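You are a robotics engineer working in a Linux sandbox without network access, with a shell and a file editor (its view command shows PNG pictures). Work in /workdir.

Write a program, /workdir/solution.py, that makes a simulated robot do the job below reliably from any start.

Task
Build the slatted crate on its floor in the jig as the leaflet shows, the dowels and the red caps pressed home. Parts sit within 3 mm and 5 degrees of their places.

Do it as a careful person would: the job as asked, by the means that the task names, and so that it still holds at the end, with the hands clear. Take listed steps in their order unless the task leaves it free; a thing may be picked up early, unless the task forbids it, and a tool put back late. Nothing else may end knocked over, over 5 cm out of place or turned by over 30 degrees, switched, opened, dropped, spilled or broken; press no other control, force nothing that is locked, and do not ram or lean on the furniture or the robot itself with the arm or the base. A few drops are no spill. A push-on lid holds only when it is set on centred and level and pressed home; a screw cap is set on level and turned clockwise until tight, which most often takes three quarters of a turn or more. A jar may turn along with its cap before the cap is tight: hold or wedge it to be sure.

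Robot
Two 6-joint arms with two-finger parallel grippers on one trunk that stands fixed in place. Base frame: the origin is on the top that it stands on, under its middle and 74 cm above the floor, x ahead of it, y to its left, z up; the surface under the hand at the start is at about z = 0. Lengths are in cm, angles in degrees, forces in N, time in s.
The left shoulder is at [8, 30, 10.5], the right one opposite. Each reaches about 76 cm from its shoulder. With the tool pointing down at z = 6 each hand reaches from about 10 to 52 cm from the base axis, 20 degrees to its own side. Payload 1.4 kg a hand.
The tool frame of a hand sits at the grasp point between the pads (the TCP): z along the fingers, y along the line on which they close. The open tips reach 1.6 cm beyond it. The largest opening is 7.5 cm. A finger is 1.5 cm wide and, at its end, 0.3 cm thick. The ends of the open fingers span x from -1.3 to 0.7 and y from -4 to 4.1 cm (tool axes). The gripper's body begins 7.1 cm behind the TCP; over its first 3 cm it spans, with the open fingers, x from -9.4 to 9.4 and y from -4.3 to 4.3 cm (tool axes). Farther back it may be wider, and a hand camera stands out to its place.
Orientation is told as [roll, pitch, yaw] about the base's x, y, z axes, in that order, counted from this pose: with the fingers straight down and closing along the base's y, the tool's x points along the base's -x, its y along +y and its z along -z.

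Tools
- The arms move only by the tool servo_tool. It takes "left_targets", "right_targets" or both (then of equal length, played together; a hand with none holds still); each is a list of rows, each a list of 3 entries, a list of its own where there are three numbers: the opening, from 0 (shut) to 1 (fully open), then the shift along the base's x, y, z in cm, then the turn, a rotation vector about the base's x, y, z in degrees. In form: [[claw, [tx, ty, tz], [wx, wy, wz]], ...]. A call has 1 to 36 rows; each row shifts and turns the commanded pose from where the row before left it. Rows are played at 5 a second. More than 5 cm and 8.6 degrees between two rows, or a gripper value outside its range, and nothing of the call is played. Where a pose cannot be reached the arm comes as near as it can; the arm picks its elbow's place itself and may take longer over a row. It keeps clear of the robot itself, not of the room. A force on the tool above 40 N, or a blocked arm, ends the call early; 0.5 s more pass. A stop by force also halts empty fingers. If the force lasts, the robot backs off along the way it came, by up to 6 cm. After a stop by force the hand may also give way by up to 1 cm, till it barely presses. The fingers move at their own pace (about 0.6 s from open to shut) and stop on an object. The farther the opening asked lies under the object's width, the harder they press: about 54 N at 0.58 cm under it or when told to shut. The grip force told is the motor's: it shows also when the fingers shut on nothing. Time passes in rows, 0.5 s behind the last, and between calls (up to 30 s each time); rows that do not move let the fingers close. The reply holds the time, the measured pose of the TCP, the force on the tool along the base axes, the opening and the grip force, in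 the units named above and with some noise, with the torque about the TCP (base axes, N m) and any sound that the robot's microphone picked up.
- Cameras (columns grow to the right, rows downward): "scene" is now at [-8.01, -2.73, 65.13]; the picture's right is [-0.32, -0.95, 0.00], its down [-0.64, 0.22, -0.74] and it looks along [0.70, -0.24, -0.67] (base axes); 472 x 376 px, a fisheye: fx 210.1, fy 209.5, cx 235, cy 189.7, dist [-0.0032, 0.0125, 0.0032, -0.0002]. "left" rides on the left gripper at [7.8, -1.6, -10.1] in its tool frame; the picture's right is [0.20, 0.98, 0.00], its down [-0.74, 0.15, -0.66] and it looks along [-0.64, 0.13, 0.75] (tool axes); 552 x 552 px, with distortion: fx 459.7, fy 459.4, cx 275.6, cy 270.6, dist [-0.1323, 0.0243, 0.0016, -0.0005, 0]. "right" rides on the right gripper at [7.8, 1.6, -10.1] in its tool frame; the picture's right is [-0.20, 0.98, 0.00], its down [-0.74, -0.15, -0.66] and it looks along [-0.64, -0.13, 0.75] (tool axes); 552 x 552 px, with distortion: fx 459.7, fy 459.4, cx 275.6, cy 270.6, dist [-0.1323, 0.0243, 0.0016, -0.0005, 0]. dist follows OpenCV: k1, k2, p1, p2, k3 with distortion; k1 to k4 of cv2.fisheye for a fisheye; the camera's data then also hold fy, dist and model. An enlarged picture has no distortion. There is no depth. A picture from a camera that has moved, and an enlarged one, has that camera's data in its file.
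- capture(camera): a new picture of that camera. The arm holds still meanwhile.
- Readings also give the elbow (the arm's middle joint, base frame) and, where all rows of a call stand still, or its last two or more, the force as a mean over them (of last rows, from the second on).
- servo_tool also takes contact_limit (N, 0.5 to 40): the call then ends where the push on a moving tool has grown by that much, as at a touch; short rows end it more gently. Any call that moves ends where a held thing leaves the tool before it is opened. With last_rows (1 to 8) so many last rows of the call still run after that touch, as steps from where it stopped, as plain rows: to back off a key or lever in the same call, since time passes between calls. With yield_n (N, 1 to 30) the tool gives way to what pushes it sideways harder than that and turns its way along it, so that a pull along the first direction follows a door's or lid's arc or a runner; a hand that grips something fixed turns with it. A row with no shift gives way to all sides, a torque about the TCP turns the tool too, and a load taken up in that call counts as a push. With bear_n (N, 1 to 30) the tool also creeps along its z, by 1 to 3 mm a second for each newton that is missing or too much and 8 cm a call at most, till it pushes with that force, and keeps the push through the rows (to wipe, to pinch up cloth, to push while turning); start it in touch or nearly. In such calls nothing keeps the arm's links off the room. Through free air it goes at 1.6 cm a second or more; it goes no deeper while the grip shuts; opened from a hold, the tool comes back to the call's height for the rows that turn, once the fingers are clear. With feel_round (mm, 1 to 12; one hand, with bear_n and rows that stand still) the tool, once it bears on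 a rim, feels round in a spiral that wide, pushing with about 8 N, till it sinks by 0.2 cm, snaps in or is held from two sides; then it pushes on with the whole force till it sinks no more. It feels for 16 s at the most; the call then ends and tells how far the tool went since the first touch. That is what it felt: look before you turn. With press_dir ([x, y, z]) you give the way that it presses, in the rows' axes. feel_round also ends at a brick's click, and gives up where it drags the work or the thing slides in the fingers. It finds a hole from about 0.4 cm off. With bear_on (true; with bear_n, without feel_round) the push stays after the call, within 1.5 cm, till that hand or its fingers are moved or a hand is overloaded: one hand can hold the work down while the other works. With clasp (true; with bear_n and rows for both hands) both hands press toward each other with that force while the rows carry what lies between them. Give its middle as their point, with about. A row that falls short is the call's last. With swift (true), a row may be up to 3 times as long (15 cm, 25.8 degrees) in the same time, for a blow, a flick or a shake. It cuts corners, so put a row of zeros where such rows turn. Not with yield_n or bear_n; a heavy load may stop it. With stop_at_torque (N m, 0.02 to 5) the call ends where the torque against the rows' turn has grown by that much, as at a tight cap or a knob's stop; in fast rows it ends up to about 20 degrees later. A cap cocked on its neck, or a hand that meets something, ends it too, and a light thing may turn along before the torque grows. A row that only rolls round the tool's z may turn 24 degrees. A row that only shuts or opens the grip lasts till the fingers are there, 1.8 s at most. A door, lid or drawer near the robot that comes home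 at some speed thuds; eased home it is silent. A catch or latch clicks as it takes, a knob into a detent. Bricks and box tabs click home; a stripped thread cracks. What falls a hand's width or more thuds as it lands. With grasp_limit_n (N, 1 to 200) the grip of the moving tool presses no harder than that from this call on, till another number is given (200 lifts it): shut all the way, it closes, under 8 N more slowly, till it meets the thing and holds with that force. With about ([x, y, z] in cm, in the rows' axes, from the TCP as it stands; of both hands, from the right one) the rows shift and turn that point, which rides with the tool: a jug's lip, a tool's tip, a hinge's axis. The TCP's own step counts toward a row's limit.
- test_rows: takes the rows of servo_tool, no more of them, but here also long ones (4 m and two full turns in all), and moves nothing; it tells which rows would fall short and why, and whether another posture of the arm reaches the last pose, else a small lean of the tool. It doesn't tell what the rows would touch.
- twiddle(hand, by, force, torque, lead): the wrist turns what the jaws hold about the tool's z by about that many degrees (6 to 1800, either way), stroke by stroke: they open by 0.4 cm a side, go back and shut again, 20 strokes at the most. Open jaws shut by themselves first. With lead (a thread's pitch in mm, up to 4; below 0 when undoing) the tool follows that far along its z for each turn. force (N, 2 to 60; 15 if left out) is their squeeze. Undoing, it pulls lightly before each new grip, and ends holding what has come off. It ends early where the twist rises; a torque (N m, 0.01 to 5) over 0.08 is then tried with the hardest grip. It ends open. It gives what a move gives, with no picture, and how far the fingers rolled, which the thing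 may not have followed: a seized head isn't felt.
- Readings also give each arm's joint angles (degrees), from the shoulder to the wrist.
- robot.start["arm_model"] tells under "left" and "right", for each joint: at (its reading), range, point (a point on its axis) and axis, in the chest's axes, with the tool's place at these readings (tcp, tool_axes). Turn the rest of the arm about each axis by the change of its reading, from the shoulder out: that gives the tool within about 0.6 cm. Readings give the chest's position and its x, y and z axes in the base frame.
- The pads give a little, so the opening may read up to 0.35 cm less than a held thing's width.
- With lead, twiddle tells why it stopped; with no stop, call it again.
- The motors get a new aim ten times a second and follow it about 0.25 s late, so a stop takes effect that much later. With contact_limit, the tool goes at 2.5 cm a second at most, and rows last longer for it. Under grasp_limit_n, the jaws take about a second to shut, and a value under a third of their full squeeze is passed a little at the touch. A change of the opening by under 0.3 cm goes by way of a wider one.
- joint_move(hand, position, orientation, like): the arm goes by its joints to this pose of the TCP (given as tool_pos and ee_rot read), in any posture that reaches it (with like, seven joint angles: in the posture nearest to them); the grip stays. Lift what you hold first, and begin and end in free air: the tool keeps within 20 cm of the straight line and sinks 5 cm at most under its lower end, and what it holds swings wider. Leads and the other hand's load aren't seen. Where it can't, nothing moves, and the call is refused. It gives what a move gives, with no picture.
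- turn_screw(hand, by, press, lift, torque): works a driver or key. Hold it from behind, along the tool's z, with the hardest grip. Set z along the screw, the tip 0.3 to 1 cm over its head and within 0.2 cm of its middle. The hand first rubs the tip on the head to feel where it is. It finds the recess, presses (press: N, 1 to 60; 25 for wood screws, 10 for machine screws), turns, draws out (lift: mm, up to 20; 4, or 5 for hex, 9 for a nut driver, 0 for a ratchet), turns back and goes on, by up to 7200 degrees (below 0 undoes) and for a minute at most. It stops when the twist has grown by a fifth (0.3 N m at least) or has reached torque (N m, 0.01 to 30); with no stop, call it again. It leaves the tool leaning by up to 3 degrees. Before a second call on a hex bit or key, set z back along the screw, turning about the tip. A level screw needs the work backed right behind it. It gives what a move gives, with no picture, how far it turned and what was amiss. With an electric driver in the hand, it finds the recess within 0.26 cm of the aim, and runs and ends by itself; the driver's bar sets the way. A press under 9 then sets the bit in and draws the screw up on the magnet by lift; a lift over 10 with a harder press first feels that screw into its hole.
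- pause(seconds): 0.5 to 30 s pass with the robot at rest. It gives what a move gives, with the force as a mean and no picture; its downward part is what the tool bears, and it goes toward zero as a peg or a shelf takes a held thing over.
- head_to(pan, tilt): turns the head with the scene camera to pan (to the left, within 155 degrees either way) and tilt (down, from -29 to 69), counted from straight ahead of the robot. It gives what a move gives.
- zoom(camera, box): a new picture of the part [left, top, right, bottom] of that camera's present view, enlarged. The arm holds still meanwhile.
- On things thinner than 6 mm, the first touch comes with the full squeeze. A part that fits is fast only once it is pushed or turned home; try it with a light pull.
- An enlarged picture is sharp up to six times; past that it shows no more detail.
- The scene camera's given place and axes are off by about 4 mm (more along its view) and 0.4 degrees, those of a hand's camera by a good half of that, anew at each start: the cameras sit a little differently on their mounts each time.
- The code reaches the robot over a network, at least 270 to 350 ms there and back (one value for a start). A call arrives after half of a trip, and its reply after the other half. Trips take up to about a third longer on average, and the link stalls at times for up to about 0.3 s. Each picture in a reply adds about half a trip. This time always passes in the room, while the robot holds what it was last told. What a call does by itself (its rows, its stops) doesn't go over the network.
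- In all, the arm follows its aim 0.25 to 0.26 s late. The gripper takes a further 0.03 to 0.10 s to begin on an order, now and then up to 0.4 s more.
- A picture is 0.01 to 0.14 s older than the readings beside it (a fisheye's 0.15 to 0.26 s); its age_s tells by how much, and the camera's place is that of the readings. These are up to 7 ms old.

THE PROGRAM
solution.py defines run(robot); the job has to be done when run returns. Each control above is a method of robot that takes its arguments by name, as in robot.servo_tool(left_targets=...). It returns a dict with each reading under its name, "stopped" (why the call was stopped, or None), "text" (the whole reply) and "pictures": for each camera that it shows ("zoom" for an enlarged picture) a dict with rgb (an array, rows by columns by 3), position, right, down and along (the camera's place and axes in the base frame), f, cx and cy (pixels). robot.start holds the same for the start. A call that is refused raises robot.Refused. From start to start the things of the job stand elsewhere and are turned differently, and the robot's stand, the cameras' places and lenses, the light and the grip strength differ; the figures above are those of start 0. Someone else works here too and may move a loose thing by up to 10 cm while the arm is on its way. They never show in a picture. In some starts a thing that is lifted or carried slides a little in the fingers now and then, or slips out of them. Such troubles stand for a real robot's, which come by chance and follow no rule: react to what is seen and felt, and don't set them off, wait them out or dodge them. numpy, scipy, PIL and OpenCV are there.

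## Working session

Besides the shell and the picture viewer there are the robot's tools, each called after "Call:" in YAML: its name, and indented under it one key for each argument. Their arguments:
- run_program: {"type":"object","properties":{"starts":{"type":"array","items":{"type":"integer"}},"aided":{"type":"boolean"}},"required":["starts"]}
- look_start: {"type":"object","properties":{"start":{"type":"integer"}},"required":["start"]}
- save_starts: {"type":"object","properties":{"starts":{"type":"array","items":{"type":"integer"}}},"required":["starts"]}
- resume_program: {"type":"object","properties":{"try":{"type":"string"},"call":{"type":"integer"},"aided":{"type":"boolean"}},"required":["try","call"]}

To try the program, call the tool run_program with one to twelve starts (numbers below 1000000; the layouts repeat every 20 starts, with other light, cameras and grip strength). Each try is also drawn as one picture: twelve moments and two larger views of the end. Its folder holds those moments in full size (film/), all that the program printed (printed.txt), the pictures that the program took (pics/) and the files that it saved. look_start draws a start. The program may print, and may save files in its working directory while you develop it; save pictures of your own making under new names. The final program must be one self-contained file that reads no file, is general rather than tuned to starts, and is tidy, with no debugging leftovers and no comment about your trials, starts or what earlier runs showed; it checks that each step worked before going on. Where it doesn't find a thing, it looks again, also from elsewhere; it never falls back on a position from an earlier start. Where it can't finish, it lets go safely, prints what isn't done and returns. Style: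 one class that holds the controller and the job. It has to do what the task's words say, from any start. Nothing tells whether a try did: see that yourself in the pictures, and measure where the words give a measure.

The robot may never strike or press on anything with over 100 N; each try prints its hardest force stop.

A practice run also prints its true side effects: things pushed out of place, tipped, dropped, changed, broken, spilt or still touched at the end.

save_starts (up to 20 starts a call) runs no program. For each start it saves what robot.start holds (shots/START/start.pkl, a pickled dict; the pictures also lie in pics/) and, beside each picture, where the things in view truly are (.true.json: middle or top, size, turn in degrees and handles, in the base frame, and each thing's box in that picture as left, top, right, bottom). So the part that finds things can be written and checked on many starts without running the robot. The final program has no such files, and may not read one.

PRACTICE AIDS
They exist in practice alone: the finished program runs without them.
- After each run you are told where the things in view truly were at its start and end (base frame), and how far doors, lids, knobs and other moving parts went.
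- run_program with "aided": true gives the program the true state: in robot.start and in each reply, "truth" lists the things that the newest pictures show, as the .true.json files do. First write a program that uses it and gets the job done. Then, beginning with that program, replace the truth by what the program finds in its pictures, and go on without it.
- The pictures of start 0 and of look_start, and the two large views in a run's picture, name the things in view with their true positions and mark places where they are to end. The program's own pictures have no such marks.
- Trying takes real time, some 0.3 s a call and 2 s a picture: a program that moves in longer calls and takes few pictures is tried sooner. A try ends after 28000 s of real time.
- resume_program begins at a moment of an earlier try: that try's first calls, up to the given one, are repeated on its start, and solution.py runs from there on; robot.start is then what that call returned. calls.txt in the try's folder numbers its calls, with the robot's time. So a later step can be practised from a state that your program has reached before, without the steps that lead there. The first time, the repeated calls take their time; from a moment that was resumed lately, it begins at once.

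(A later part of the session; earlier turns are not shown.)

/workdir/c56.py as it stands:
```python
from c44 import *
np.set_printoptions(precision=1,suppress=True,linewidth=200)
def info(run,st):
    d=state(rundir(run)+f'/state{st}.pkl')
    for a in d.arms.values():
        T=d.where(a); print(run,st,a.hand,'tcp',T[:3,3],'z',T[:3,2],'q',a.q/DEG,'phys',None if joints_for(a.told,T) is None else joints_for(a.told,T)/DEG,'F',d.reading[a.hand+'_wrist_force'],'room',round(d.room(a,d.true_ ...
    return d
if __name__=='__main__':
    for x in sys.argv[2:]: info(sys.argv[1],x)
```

```bash
cd /workdir; ls; wc -l src/*; cat src/o_mend*
```

```text
a1.py
a2.py
a3.py
a4.py
a5.py
a6.py
all.py
b1.py
b2.py
b3.py
b4.py
b5.py
b6.py
c1.py
c10.py
c11.py
c12.py
c13.py
c14.py
c15.py
c16.py
c17.py
c18.py
c19.py
c2.py
c20.py
c21.py
c22.py
c23.py
c24.py
c25.py
c26.py
c27.py
c3.pkl
c3.py
c30.py
c31.py
c32.py
c33.py
c34.py
c35.py
c36.py
c37.py
c38.py
c39.py
c4.py
c40.py
c41.py
c42.py
c43.py
c44.py
c5.py
c50.py
c51.py
c52.py
c53.py
c54.py
c55.py
c56.py
c57.py
c58.py
c59.py
c6.py
c60.py
c61.py
c62.py
c63.py
c64.py
c65.py
c7.py
c8.py
c9.py
cal.pkl
cal1.py
cal2.pkl
cal3_006_start1.pkl
cal3_006_start41.pkl
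cam.py
dev.py
dry.py
e.py
e1.py
e10.py
e2.py
e3.py
e4.py
e5.py
ed.py
keep_018.py
kin.py
lg.sh
lib.py
lib2.py
mk.py
mv.py
o1.txt
o2.txt
p1.py
p2.py
pics
rp.py
runs
s19.sh
sdry.sh
shots
solution.py
src
src_018
src_021
src_023
start0
t1.py
tools.py
v
vv.py
   358 src/a_geo.py
   138 src/b_parts.py
   158 src/c_vis.py
   288 src/d_map.py
   150 src/e_grips.py
   282 src/k_model.py
   208 src/l_move.py
   273 src/m_look.py
   356 src/n_handle.py
   150 src/o_mend.py
   341 src/p_job.py
    90 src/z_dev.py
  2792 total
    # ------------------------------------------------------------ mending what went wrong

    def free_hands(self):
        """Takes both hands clear of the work. A part that is started in its place stays there; another stays held."""
        for arm in self.arms.values():
            thing = arm.load
            if thing and thing.fitted:
                self.leave(arm)
            elif thing and arm.gap < arm.width - 0.5:
                print(f"A {thing.shape.label} slipped from the {arm.hand} hand.")
                self.attach(thing, None, self.where(thing), 0, 0)
                arm.load, thing.missed, thing.sockets = None, LOST, {}
            elif thing:
                arm.doubts += 1
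                self.raise_load(arm)
                continue
            if arm.opening == 0:
                self.set_fingers(arm, arm.gap + 1.0)
            if self.room(arm, self.true_joints(arm), arm.gap, self.obstacles()) < 0.9:
                self.withdraw(arm)

    def raise_load(self, arm):
        """Lifts the load straight up until it is clear of everything."""
        balls, path = self.obstacles(), [self.true_joints(arm)]
        while self.room(arm, path[-1], arm.gap, balls, arm.load) < 0.7 and len(path) < 20:
            q = joints_for(arm, shifted(self.where(arm), 0.4 * len(path) * EZ))
            if q is None:
                break
            path.append(eased(arm, q))
        self.follow(arm, path, learn=0)
        sockets, arm.load.sockets = arm.load.sockets, {}
        self.disturb(sockets.values(), 1.5 * DEG)

    def plan_drag(self, arm, bar, end):
        """The cost and the tool's track for drawing a bar toward an arm with the shut fingertips in one hole."""
        hole, balls = carry(self.where(bar), (end * bar.shape.reach, 0, SLAT_THICK / 2 - 0.3)), self.obstacles(bar)
        taken = KDTree(np.r_[balls[balls[:, 2] < 4, :2], self.unsafe[:, :2]])
        outward, options = heading(hole - FOOT[arm.hand]), []
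        for aside, length, pitch in itertools.product(range(-75, 76, 15), (10, 7, 5), (10, 20, 30, 36, 41, 45, 48)):
            way = -length * hinge(2, outward + aside * DEG)[:3, 0]
            swept = np.linspace(hole + np.outer(np.linspace(0.3, 1.2, 8), way), self.where(bar)[:3, 3] + way / 3, 5)
            room = taken.query(swept[..., :2])[0].min()
            T = aimed(ORIGIN, outward, pitch * DEG)
            T = shifted(T, hole - carry(T, (0.65, 0, 1.65)))
            track = [shifted(T, shift) for shift in (1.8 * EZ, ORIGIN, way / 2, way, way + 3 * EZ)]
            options.append((abs(aside) / 40 + pitch / 30 - length / 4 + max(0.0, 3.5 - room), track))
        for cost, track in sorted(options, key=lambda entry: entry[0]):
            if all(self.posture(arm, T, [0.0], balls) is not None for T in track):
                return cost, track
        return np.inf, None

    def drag_nearer(self, parts):
        """Draws a bar that no grasp reaches over the table, after which it has to be looked for."""
        bars = [part for part in parts if part.shape.reach and not is_fallen(part.shape, self.where(part))]
        plans = [(*self.plan_drag(arm, bar, end), arm, bar)
                 for bar, arm, end in itertools.product(bars, self.arms.values(), (1, -1))]
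        _, track, arm, bar = min(plans, key=lambda plan: plan[0], default=[None] * 4)
        if track is not None:
            self.say("drag", arm.hand, track[1][:3, 3], track[-2][:3, 3], joints_for(arm, track[1]) / DEG)  #DEV
            self.make_way(arm, [joints_for(arm, T) for T in track])
            self.travel(arm, joints_for(arm, track[0]), 0.0)
            change = self.check_lying(arm, bar, self.where(bar))
            bar.missed = LOST
            for T in track[1:]:
                self.glide(arm, change @ T, 0.5, learn=0)

    def find_lost(self, place):
        """Looks once for each part that isn't where it was, and again for one that this place can't do without."""
        for thing in [thing for thing in self.things if thing.missed >= LOST]:
            self.lost.append(Record(kind=thing.shape.name, last=self.where(thing), searches=0))
            self.forget(thing)
            self.dowels = {socket: dowel for socket, dowel in self.dowels.items() if dowel is not thing}
            if thing.fitted:
                thing.place.part = None
        for lost in self.lost:
            if not lost.searches or lost.kind == place.kind and not (place.part or self.loose(place.kind)):
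                lost.searches += 1
                if self.locate(lost.kind, lost.last, 12 + 6 * min(lost.searches, 4)):
                    self.lost = [other for other in self.lost if other is not lost]
        for part in self.loose(place.kind):
            off = np.abs(self.off_seat(place, part)).max(0)
            if not (place.part or part.parent) and (off < (0.8, 0.8, place.mouth - place.level - 0.3)).all():
                self.attach(part, self.floor, self.where(part), 0.1, DEG)
                self.assign(place, part)

    def is_in_the_way(self, part):
        """Whether a loose part reaches over the crate's floor."""
        points = carry(inverse(self.floor.T) @ self.where(part), part.shape.balls[:, :3])
        return (np.abs(points[:, :2]) < (8.5, 12.5)).all(1).any()

    def locate(self, kind, last, spread):
        """Finds a part again near its last known pose, however it lies now, by pictures from several sides."""
        centre, clutter = last[:3, 3] * [1, 1, 0], self.clutter
        covered = KDTree(np.r_[self.unsafe[:, :2], clutter[:, :2]])
        self.clutter = np.r_[clutter, balls_at(centre + lattice((-20, -20, 3), (20, 20, 3), 4), 2.8)]
        try:
            for arm in self.arms.values():
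                self.park(arm)
            views = [self.study(self.scene_view(centre, spread + 8))]
            guesses = self.guess_poses(kind, centre, spread, views, covered)
            for attempt in range(6):
                aim = guesses[attempt // 2 % len(guesses)][0][:3, 3] if guesses and attempt % 3 != 1 else centre
                arms = [arm for arm in self.nearest_arms(aim) if not arm.load]
                arm = arms[attempt // 3 % len(arms)]
                self.park(self.arms[OTHER[arm.hand]])
                area = aim * [1, 1, 0] + lattice((-10, -10, 2), (10, 10, 2), 5)
                if self.post(arm, area, (26, 33, 42), (40, 55, 70), heading(aim - views[-1].T[:3, 3]) + attempt / 3):
                    views.append(self.study(self.hand_view(arm)))
                    guesses = self.guess_poses(kind, centre, spread, views, covered)
                    if self.enter_best(kind, sum(guesses, [last]), views):
                        return True
            return False
        finally:
            self.clutter = clutter

    def guess_poses(self, kind, centre, spread, views, covered):
        """Sets of poses in which a part would explain holes, or patches of its colour, that nothing known explains."""
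        shape, solids, chart = SHAPES[kind], self.solids(0.2), new_chart()
        for view in views:
            add_to_chart(chart, view, [solids])
        flat = [[T] for name, T in chart_bars(chart) + chart_caps(chart)
                if name == kind and size(T[:3, 3] - centre) < spread and covered.query(T[:2, 3])[0] > 0.7]
        low = centre + (-spread - 8, -spread - 8, 0.5)
        points = low + 0.5 * np.stack(np.mgrid[:4 * spread + 32, :4 * spread + 32, :28], -1)
        from_furniture = KDTree(self.furniture[:, :2]).query(points[:, :, 0, :2])[0][..., None]
        in_reach = points[..., 2] < np.maximum(4.2, 22 - 1.5 * from_furniture)
        votes = np.full(in_reach.shape, -2.0 * len(views))
        votes[in_reach] = sum(colour_votes(view, shape.colour, points[in_reach], solids, covered) for view in views)
        votes -= points[..., 2] / 30
        return flat[:2] + [poses_along(shape, low + 0.5 * middle, axis) for middle, axis in likely_axes(votes, shape)]

    def enter_best(self, kind, guesses, views):
        """Enters a part at the guess whose outline fits best in the newest hand picture and the scene's."""
        shape, trials = SHAPES[kind], []
        for T in guesses:
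            with self.supposing():
                thing = self.new_thing(kind, T, 0.4, (9 * DEG, 2.5 * DEG, 2.5 * DEG) if shape.reach else 4 * DEG)
                fits = [self.sight(view, thing, 0.4) for view in (views[-1], views[0])]
            if fits[0] and fits[1] is not False and (fits[1] or len(views) > 2):
                trials.append((sum((fit.hits - 0.45).sum() for fit in fits if fit), thing.T))
        for worth, T in sorted(trials, key=lambda trial: -trial[0]):
            gap = clearance(self.solids(0.0), carry_balls(T, shape.balls))
            self.say("  located", kind, worth, T[:3, 3], T[:3, 0], T[:3, 2], gap)  #DEV
            if worth > 3 and (-1.05 < gap < 1.0 or kind == "dowel" and gap < 0 and abs(T[2, 2]) > 0.99):
                thing = self.new_thing(kind, tidied(shape, T), 0.15, DEG)
                self.sight(views[-1], thing)
                self.sight(views[0], thing)
                return True
        return False
```

```bash
cd /workdir; cat src/p_job*; cat src/z_dev*; cat /tmp/t.py
```

```text
    # ------------------------------------------------------------ fitting the parts
    # A place takes one kind of part at its sockets. The part meets the work at the level `mouth` and ends at `level`.

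    def on_floor(self, point):
        return carry(self.floor.T, point)

    def mouth(self, socket):
        """Where the next part meets the work at a socket: at the top of its dowel, if it has one."""
        if socket in self.dowels:
            return carry(self.where(self.dowels[socket]), DOWEL_LENGTH * EZ)
        return self.on_floor(SOCKETS[socket])

    def seat(self, place, part=None):
        """The pose in which a part ends in a place; of those that are alike, the one nearest to how it is turned."""
        shape, T = SHAPES[place.kind], self.where(part)
        points = self.on_floor(SOCKETS[place.sockets] + place.level * EZ)
        if shape.reach:
            return bar_pose(shape, *points, math.copysign(1, (points[0] - points[1]) @ T[:3, 0]))
        return upright(T, points[0])

    def off_seat(self, place, part):
        """How far each corner of a part is from where it is to end."""
        return carry(self.where(part) - self.seat(place, part), part.shape.hull)

    def sockets_by_end(self, place, part):
        along = carry(inverse(self.where(part)), self.on_floor(SOCKETS[place.sockets]))[:, 0]
        return dict(zip(np.copysign(1, along), place.sockets))

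    def assign(self, place, part):
        place.part, part.place, part.fitted = part, place, True
        if place.kind == "dowel":
            self.dowels[place.sockets[0]] = part
        else:
            part.sockets = self.sockets_by_end(place, part)

    def disturb(self, sockets, lean):
        """After a touch the floor may have shifted, and the dowels, these most, lean otherwise with all on them."""
        self.loosen(self.floor, (0.03, 0.03, 0), (0, 0, 0.15 * DEG))
        for socket, dowel in self.dowels.items():
            if dowel.parent is self.floor:
                self.loosen(dowel, 0, (EX + EY) * (lean if socket in sockets else lean / 2))
        for part in self.things:
            if part.sockets and part.parent is self.floor:
                self.loosen(part, (0.3, 0.3, 0), (0, 0, 2 * DEG))
            for end, socket in part.sockets.items():
                self.tie(part, end * part.shape.reach * EX, self.dowels[socket])

    def watch(self, arm):
        """Sees the load and the work under it with every camera that is in place."""
        load = arm.load
        if load.sockets:
            self.disturb(load.sockets.values(), 0.8 * DEG)
        own = self.study(self.check_load(arm), load)
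        views = self.outside_views(arm)
        seen = [self.sight(self.study(view, load), load, 0.35) for view in views]
        self.say("    v load", [fit and round(fit.support, 2) for fit in seen])  #DEV
        if max((fit.support if fit else 0.0 for fit in seen if fit is not None), default=1.0) < 0.5:
            self.find_in_hand(arm, views + [own])

    def bring(self, arm, goal, points):
        """Carries the load to a pose over its goal, which it returns; the other hand comes to watch these points."""
        track = self.plan_place(arm, arm.load.shape, inverse(arm.load.T), goal, self.obstacles(), 0.4)[1]
        self.study(self.scene_view(self.on_floor(6 * EZ), 16))
        self.carry_to(arm, track)
        around = (points[:, None] + lattice((-1.2, -1.2, -2.5), (1.2, 1.2, 2.5), 2.5)).reshape(-1, 3)
        self.post(self.arms[OTHER[arm.hand]], around, (24, 30, 37, 46), (12, 22, 34), heading(points.mean(0) + 9 * EX))
        self.loosen_load(arm, 0.1, DEG)
        self.watch(arm)
        return track[0]

    def line_up(self, arm, wanted, point):
        """Steers and watches in turn until the load has the pose wanted(), with most care for one point of it."""
        load, slant = arm.load, (0.9 if arm.load.shape.reach > 8 else 1.3) * DEG
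        for attempt in range(6):
            step = as_step(inverse(self.where(load)) @ wanted())
            if size(step[:3]) > 0.6 or size(step[3:]) > slant:
                self.glide(arm, wanted() @ inverse(load.T), 0.5)
            self.settle(arm, carry(load.T, point), carry(wanted(), point))
            self.say("  settled", (carry(self.where(load), point) - carry(wanted(), point)) * 10)  #DEV
            self.watch(arm)
            miss = carry(self.where(load), point) - carry(wanted(), point)
            tilt = turn_vector((inverse(self.where(load)) @ wanted())[:3, :3])
            self.say("  line_up", miss * 10, tilt / DEG)  #DEV
            if max(size(miss * [1, 1, 0.4]) / 0.15, size(tilt) / (1.3 * slant)) < 1 + attempt / 6:
                self.settle(arm, carry(load.T, point), carry(wanted(), point), 0.055)
                return
        raise RuntimeError(f"the {load.shape.label} won't line up")

    def feed(self, arm, point, target):
        """Feeds a point of the load down to a target just below; True if nothing held it back."""
        grasped, aim = carry(arm.load.T, point), target
        for _ in range(3):
            self.nudge(arm, grasped, aim, 0)
            behind = (carry(self.where(arm), grasped) - target)[2]
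            self.say("  feed", (carry(self.where(arm), grasped) - target) * 10, self.reading[arm.hand + "_wrist_force"])  #DEV
            if behind < 0.15 or self.reading[arm.hand + "_wrist_force"][2] > 9:
                break
            aim = aim - min(behind, 0.2) * EZ
        return behind < 0.22

    def insert(self, arm, socket, point, posed):
        """Gets a point of the load past the mouth at a socket; posed(p) is the load's pose with that point at p."""
        load = arm.load
        for aside in ASIDES:
            self.line_up(arm, lambda: posed(self.mouth(socket) + aside + HOVER * EZ), point)
            free = self.feed(arm, point, self.mouth(socket) + aside - BITE * EZ)
            self.disturb([socket], 0.5 * DEG)
            self.loosen_load(arm, 0.04, 1.5 * DEG)
            if load.sockets or not free:
                self.watch(arm)
            else:
                self.study(self.check_load(arm), load)
            if free and self.has_entered(load, point, socket):
                return
            here = carry(self.where(load), point)
            self.nudge(arm, carry(load.T, point), np.r_[here[:2], self.mouth(socket)[2] + HOVER + 0.1], 0)
            self.disturb([socket], DEG)
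            self.loosen_load(arm, 0.1, 2 * DEG)
            self.watch(arm)
        raise RuntimeError(f"the {load.shape.label} won't go in")

    def has_entered(self, part, point, socket):
        miss = carry(self.where(part), point) - self.mouth(socket)
        self.say("  entered", socket, miss * 10)  #DEV
        return miss[2] < -0.21 and size(miss[:2]) < 0.6

    def thread(self, arm, place, roll):
        """Gets the tops of two dowels into the holes of the held bar, one end after the other."""
        bar, sockets = arm.load, self.sockets_by_end(place, arm.load)

        def hole(end):
            return np.array([end * bar.shape.reach, 0, -SLAT_THICK / 2])

        def tilted(end, p, rise):
            return bar_pose(bar.shape, p, self.mouth(sockets[-end]) + rise * EZ, end, roll)

        def ease(end):
            q = joints_for(arm, tilted(end, self.mouth(sockets[end]) + HOVER * EZ, RAISED) @ inverse(bar.T))
            return -9 if q is None else min(joint_room(arm, q), 6 * DEG) - carry(bar.T, hole(end))[0] * 1e-4

        first = max(sockets, key=ease)
        for end, rise in ((first, RAISED), (-first, -BITE - 0.1)):
            self.insert(arm, sockets[end], hole(end), lambda p: tilted(end, p, rise))
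            bar.sockets[end] = sockets[end]
        if not self.has_entered(bar, hole(first), sockets[first]):
            raise RuntimeError(f"the {bar.shape.label} came off its first dowel")

    def deliver(self, place):
        """Fetches a part and gets it started in its place; returns the arm that holds it.

        The holes' play lets a bar be started a little rolled, where the wrist is near its stop.
        """
        shape, depth = SHAPES[place.kind], place.mouth - place.level
        rolls = (0, -2.5, 2.5, -4.5, 4.5, -6.5, 6.5) if shape.reach else (0,)
        goal = [((roll / 2.7) ** 2, descent(T @ hinge(0, roll * DEG), depth + 1.2, max(depth - 2, 0.15)))
                for T in alike(shape, self.seat(place)) for roll in rolls]
        arm = self.fetch(place.kind, goal)
        T = self.bring(arm, goal, self.on_floor(SOCKETS[place.sockets] + place.mouth * EZ))
        if shape.reach:
            self.thread(arm, place, math.asin(T[2, 1]))
        else:
            self.insert(arm, place.sockets[0], ORIGIN, lambda p: upright(self.where(arm.load), p))
        self.assign(place, arm.load)
        return arm

    def let_down(self, arm):
        """Sets two dowels upright by the bar on them, and lowers it as far as there is room for the hand."""
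        bar, balls = arm.load, self.obstacles()
        rise = max(min(self.off_seat(bar.place, bar)[:, 2].mean(), bar.place.mouth - bar.place.level - 1), 0.1)
        seated = self.seat(bar.place, bar) @ inverse(bar.T)
        self.glide(arm, shifted(seated, rise * EZ), 0.3, learn=0)
        while rise > 0.5 and self.posture(arm, shifted(seated, (rise - 0.5) * EZ), (2.4, 3.4), balls, 0.4) is not None:
            rise -= 0.5
        self.glide(arm, shifted(seated, rise * EZ), 0.6, learn=0)
        self.say("  let down", round(rise, 1), (self.where(arm) - shifted(seated, rise * EZ))[:3, 3] * 10, self.reading[arm.hand + "_wrist_force"])  #DEV

    def press(self, arm):
        """Slides the load down, then pushes harder and harder, each joint giving its share, until it snaps in."""
        way = self.off_seat(arm.load.place, arm.load)[:, 2].mean() - SNAP_TRAVEL - 0.05
        if way > 0.15:
            self.glide(arm, shifted(self.where(arm), -way * EZ), 0.25, learn=0)
        start, links = arm.q, link_poses(arm.told, arm.q)
        lever = levers(arm, links, links[6][:3, 3])
        sinking = joints_for(arm.told, shifted(links[6], -0.1 * EZ)) - start
        rest, lag = start, FRICTION_LAG * np.clip(sinking / (0.1 * DEG), -1, 1)
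        for force in (12, 17, 21, 25, 29, 33, 37):
            self.play(arm, [tool_pose(arm.told, rest + lag + force * lever / STIFFNESS)])
            sunk = links[6][2, 3] - tool_pose(arm.told, arm.q)[2, 3]
            rest = start + sinking * sunk / 0.1
            self.say("  press", force, self.snapped, round(way, 2), (tool_pose(arm.told, arm.q) - links[6])[:3, 3] * 10, self.reading[arm.hand + "_wrist_force"])  #DEV
            if self.snapped or sunk > 1.2:
                break
        self.play(arm, [tool_pose(arm.told, rest)])

    def set_upright(self, arm):
        """Swings a dowel about its foot, by itself or by its cap, until it stands upright."""
        part = arm.load
        self.disturb(part.place.sockets, DEG * len(part.sockets))
        self.loosen_load(arm, 0.15, 2 * DEG)
        self.watch(arm)
        foot = self.on_floor(SOCKETS[part.place.sockets[0]] - DOWEL_DEPTH * EZ)
        grasped = carry(part.T, carry(inverse(part.T), EZ) * EZ)
        stem = carry(self.where(arm), grasped) - foot
        self.say("  upright", stem[:2] * 10)  #DEV
        if size(stem[:2]) > 0.1:
            swing = pose(turn(np.cross(unit(stem), EZ)), foot)
            self.glide(arm, swing @ shifted(self.where(arm), -foot), 0.3, learn=0)
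        self.settle(arm, grasped, foot + size(stem) * EZ, 0.07)

    def leave(self, arm):
        """Lets go of a fitted part, which is then expected in its seat, and takes the hand away."""
        part, place = arm.load, arm.load.place
        rise = 0 if self.snapped or part.shape.reach else SNAP_TRAVEL / 2
        parent, T = self.floor, self.seat(place, part)
        if place.kind == "cap":
            parent = self.dowels[place.sockets[0]]
            T = self.where(parent) @ pose(p=(DOWEL_LENGTH - CAP_DEPTH) * EZ)
        self.release(arm, parent, shifted(T, rise * EZ), (0.03, 0.03, 0.02 + rise), 0.002)
        self.withdraw(arm)
        self.disturb(place.sockets, 1.3 * DEG)

    def drive_home(self, arm, regripped=False):
        """Takes the fitted load to its seat and lets go; a first hold that is too slanted is no good for pressing."""
        if arm.load.shape.reach:
            self.let_down(arm)
        else:
            if regripped or abs(math.asin(-self.where(arm)[2, 0]) - PRESS_PITCH) < 13 * DEG:
                self.press(arm)
            self.set_upright(arm)
        self.leave(arm)

    def regrip(self, part):
        plan = self.plan_fetch([part])
        if plan is None:
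            raise RuntimeError(f"the {part.shape.label} can't be reached in its place")
        return self.pick(plan, lift=False)

    def is_home(self, place):
        """Whether a part that was let go is still there, and was heard to snap in or is seen down in its seat."""
        part = place.part
        views = [self.study(self.scene_view(self.on_floor(6 * EZ), 16), part)]
        views += [self.study(self.hand_view(arm), part) for arm in self.arms.values() if not self.is_parked(arm)]
        for doubt in (0, 0.3, 1.5) if part.shape.reach else (0,):
            self.loosen(part, doubt * EZ, doubt * EY / 30)
            seen = [self.sight(view, part, 0.3) for view in views]
            if False not in seen:
                break
        self.say("  home", doubt, [fit and round(fit.support, 2) for fit in seen], self.off_seat(place, part).min(0) * 10, self.off_seat(place, part).max(0) * 10)  #DEV
        if False in seen and not any(seen) and not self.snapped:
            part.missed = LOST
            raise RuntimeError(f"the {part.shape.label} isn't in its place")
        if not self.snapped and self.off_seat(place, part)[:, 2].max() > (0.35 if part.shape.reach else 0.2):
            return False
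        level = np.array([0.002, 0.002, 1]) if part.shape.reach else 1
        self.pin(part, self.floor, inverse(self.floor.T) @ self.seat(place, part), (9, 9, 0.02), level)
        return True

    def fit(self, place):
        """Fits a part in its place, or goes on from where a setback left that."""
        self.find_lost(place)
        if place.part is None:
            self.drive_home(self.deliver(place))
        if not self.is_home(place):
            self.drive_home(self.regrip(place.part), regripped=True)
            if not self.is_home(place):
                raise RuntimeError(f"the {place.part.shape.label} won't go home")

    def square_up(self):
        """Sees from two sides that the crate stands upright, and draws it so by its caps if it leans."""
        caps = [part for part in self.things if part.shape.name == "cap"]
        tops = self.on_floor(SOCKETS + DOWEL_TOP * EZ)
        for tolerance in (0.15, 0.16, 0.18, 0.2, 0.22, 0.25):
            for arm in self.nearest_arms(tops.mean(0)):
                if self.post(arm, np.r_[tops, self.on_floor(SOCKETS)], (28, 35, 44), (30, 45, 60), 0.0):
                    self.study(self.hand_view(arm))
            self.study(self.scene_view(self.on_floor(6 * EZ), 16))
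            leans = [size(self.off_seat(cap.place, cap).mean(0)[:2]) for cap in caps]
            self.say("  square", *(self.off_seat(cap.place, cap).mean(0) * 10 for cap in caps))  #DEV
            if max(leans) < tolerance:
                return
            arm = self.regrip(caps[np.argmax(leans)])
            self.set_upright(arm)
            self.leave(arm)
        raise RuntimeError("the crate leans")

    # ------------------------------------------------------------ the job

    def persist(self, step, *arguments):
        """Takes a step. After a setback it frees the hands and tries again, shunning the posture that it was in."""
        for arm in self.arms.values():
            arm.shunned = []
        for attempt in range(TRIES):
            try:
                if attempt:
                    self.free_hands()
                return step(*arguments)
            except SETBACKS as setback:
                self.setback(setback)  #DEV
                print(f"Setback: {setback}.")
                if self.attempt:
                    self.attempt[0].shunned.append(self.attempt[1])
                self.attempt = None
                if attempt == TRIES - 1:
                    raise

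    def assemble(self):
        """Follows the leaflet. The dowels farthest from the arm by the rack come first."""
        for dowel in self.loose("dowel")[:1]:
            foot = FOOT[self.nearest_arms(self.where(dowel)[:3, 3])[0].hand]
            self.todo.sort(key=lambda place: (place.kind == "dowel") * -size(self.seat(place)[:3, 3] - foot))
        while self.todo:
            with suppress(*SETBACKS):
                self.persist(self.rake_out)
            self.snapped = False
            self.persist(self.fit, self.todo[0])
            self.todo.pop(0)
        self.persist(self.square_up)

    def stand_back(self):
        """Puts down what a hand still holds, and parks both arms."""
        self.free_hands()
        self.set_down_loads()
        for arm in self.arms.values():
            self.park(arm)

    def build(self):
        try:
            self.survey()
            self.assemble()
            print("The crate is built.")
        except SETBACKS as setback:
            left = [SHAPES[place.kind].label for place in self.todo] or ["setting the crate upright"]
            print(f"Stopped because {setback}. Not done: {', '.join(left)}.")
        try:
            self.persist(self.stand_back)
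        except SETBACKS as setback:
            print(f"Not done: taking the hands clear, because {setback}.")


def run(robot):
    CrateBuilder(robot).build()


import pickle, time, traceback, os, sys
KIND={'long drilled slat':'long','short drilled slat':'short','green slat':'green','crate handle':'handle','corner dowel':'dowel','dowel cap':'cap'}
RESUME=None
STOP_AFTER=99
TIME_CAP=3000
_print=print
def print(*a,**k):
    if not str(a[0]).startswith('Setback'): _print(*a,**k)
class Dev(CrateBuilder):
    def __init__(self,robot,out='log.txt'):
        self.n=0; self.log=[]; self.moves=[]; self.views=[]; self.out=open(out,'w') if isinstance(out,str) else out; self.t0=time.time(); self.truth=None; self.npic=0
        self.log.append((0,'start',{},self.strip(robot.start),None)); self.robot=robot
        if not RESUME: super().__init__(robot)
    def strip(self,r):
        r=dict(r); r['pictures']={c:{k:v for k,v in p.items() if k!='rgb'} for c,p in r.get('pictures',{}).items()}; return r
    def say(self,*a):
        with np.printoptions(precision=1,suppress=True,linewidth=220): print(self.n,*a,file=self.out); self.out.flush()
    def ask(self,control,**kw):
        r=super().ask(control,**kw); self.n+=1; self.log.append((self.n,control,kw,self.strip(r),None)); self.npic+=len(r.get('pictures',{}))
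        if r.get('pictures'): self.truth=r.get('truth')
        if r.get('time_s',0)-self.log[0][3]['time_s']>TIME_CAP: raise KeyboardInterrupt
        extra=[l for l in r['text'].split('\n') if l and not l.startswith(('left_','right_','time_s','chest','head pan','left joints allow','right joints allow','taken')) and 'times; it has' not in l]
        if extra: self.say('   !',extra)
        return r
    def adopt(self,picture,camera):
        v=super().adopt(picture,camera); v.n=self.n; v.truth=self.truth; v.name=camera.parent.hand or 'scene'; self.views.append((self.n,self.npic-1,v.name,v.fits)); return v
    def errors(self,truth):
        o=[]; E={}
        for t in self.things:
            c=carry(self.where(t),(t.shape.hull.min(0)+t.shape.hull.max(0))/2); C=[c-x['centre'] for x in truth or [] if KIND.get(x['name'])==t.shape.name]
            if C and size(min(C,key=size))<2.5: E[id(t)]=(t,min(C,key=size))
        return E
    def study(self,view,*done):
        super().study(view,*done); E=self.errors(view.truth); ix={id(t):i for i,t in enumerate(self.things)}
        self.say('    v',view.n,view.name[0],' '.join(f"{t.shape.name[0]}{ix.get(id(t),'?')}:{f.support*100:.0f}"+(f"/{f.surprise:.0f}" if f.surprise>8 else '')+('' if s else f'X{len(f.marks)}') for t,Y,f,s in view.fits),'|',' '.join(f"{t.shape.name[0]}{ix[id(t)]}{np.round(e*10).astype(int).tolist()}".replace(' ','') for t,e in E.values() if t.parent is not None and (t.parent.hand or not t.shape.reach)))
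        return view
    def snapshot(self):
        d={k:v for k,v in self.__dict__.items() if k not in('robot','out','log','moves','views','t0','n','npic','truth','survey')}
        d['reading']=self.strip(self.reading); d['cache']={}; d['chart']=None; d['album']=[]
        w=self.head.wide_view; self.head.wide_view=Record(**{**w.__dict__,'rgb':np.zeros(w.rgb.shape[:2]+(0,)),'cache':{}})
        S=[t.shape for t in self.things]
        for t in self.things: t.shape=t.shape.name
        s=pickle.dumps(d); self.head.wide_view=w
        for t,x in zip(self.things,S): t.shape=x
        return s
    def restore(self,s):
        d=pickle.loads(s); self.__dict__.update(d)
        for t in self.things: t.shape=SHAPES[t.shape]
        for a in self.arms.values(): a.__dict__.setdefault('doubts',0)
        self.parked_balls={hand:own_balls(link_poses(arm.told,PARKED)) for hand,arm in self.arms.items()}
        if self.todo and isinstance(self.todo[0],tuple):
            for a in self.arms.values(): a.told.offset=0; a.offset=self.true_joints(a)-a.q; a.__dict__.setdefault('shunned',[]); a.__dict__.setdefault('width',0)
            self.lost=[]; self.snapped=False; self.attempt=None; P=leaflet(); n=20-len(self.todo); self.todo=P[n:]
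            for t in self.things: t.sockets={}; t.place=None
            for p in P[:n]: self.assign(p,min((t for t in self.things if t.shape.name==p.kind),key=lambda t:np.abs(self.off_seat(p,t)).max()))
    def save(self):
        pickle.dump(self.log,open('log.pkl','wb')); pickle.dump(self.moves,open('moves.pkl','wb'))
        pickle.dump([(n,k,c,[(t.shape.name,Y@small(f.step),f.marks[:,:3].astype(np.float32),f.hits.astype(np.float16),s,Y) for t,Y,f,s in F]) for n,k,c,F in self.views],open('views.pkl','wb'))
    def setback(self,e):
        self.say('SETBACK',e,'@',' '.join(x.name for x in traceback.extract_tb(e.__traceback__)[1:] if x.name!='g')); self.checkpoint(); self.save()
    def checkpoint(self):
        open(f'state{self.n}.pkl','wb').write(self.snapshot())
def _wrap(name,fmt=None,cp=False):
    f=getattr(CrateBuilder,name)
    def g(self,*a,**k):
        if cp:
            self.checkpoint()
            if name!='rake' and 20-len(self.todo)>=STOP_AFTER: raise KeyboardInterrupt
        if fmt: self.say(name,*fmt(self,*a))
        t=time.time(); r=f(self,*a,**k)
        if not fmt and time.time()-t>4: self.say('   slow',name,round(time.time()-t))
        return r
    g.__name__=name; setattr(Dev,name,g)
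for _n in ('fit','square_up'): _wrap(_n,lambda s,*a:([(p.kind,p.sockets,round(p.level,1)) for p in a],'=== t',s.reading['time_s'],'real',round(time.time()-s.t0)),True)
_wrap('pick',lambda s,p,*a:(p.arm.hand,p.thing.shape.name,s.where(p.thing)[:3,3],'cost',round(p.cost,1),'gap',p.gap,'at',(inverse(s.where(p.thing))@p.grasp)[:3,3],'pitch/roll',np.degrees(np.arcsin(-p.grasp[2,:2])),'q',np.round(joints_for(p.arm,p.grasp)/DEG)))
for _n in ('set_down','insert'): _wrap(_n,lambda s,a,*r:(a.hand,))
_wrap('rake',lambda s,c,g,p:(len(g),'t',s.reading['time_s']),True)
_wrap('locate',lambda s,k,T,r:(k,T[:3,3]))
for _n in ('route','plan_rake','plan_fetch','viewpoint','guess_poses','enter_best'): _wrap(_n)
def run(robot):
    d=Dev(robot); msg='done'
    try:
        if RESUME:
            import base64,zlib; d.restore(zlib.decompress(base64.b64decode(RESUME))); d.survey=lambda:None; d.build()
        else: d.build()
    except BaseException as e: d.say(traceback.format_exc()); msg='FAIL '+repr(e)
    finally: d.save()
    print(msg,'calls',d.n,'pics',d.npic,'real',round(time.time()-d.t0),'cpu',round(time.process_time()),'left',len(getattr(d,'todo',[])))
import sys; sys.path.insert(0,'/workdir')
from c56 import *
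d=state('/workdir/runs/022_start315/state753.pkl'); t,b,F=pickle.load(open('/workdir/v/ch_022_start315.pkl','rb'))
d.clutter=np.r_[d.clutter[d.clutter[:,3]==.8],chart_backdrop(Record(tint=t.astype(np.float32)),F[0,3]+15)]
P=d.loose('short'); print([(p.T[:3,3],p.T[:3,0],p.missed) for p in P],d.lost)
p=d.plan_fetch(P,last_resort=True); print(p and (p.cost,p.grasp))
for a in d.arms.values():
  for e in (1,-1):
    c,tr=d.plan_drag(a,P[0],e); print(a.hand,e,c,tr and (tr[1][:3,3],tr[1][:3,2],tr[-2][:3,3],joints_for(a,tr[1])/DEG))
open('/workdir/v/r315.pkl','wb').write(d.snapshot())
```

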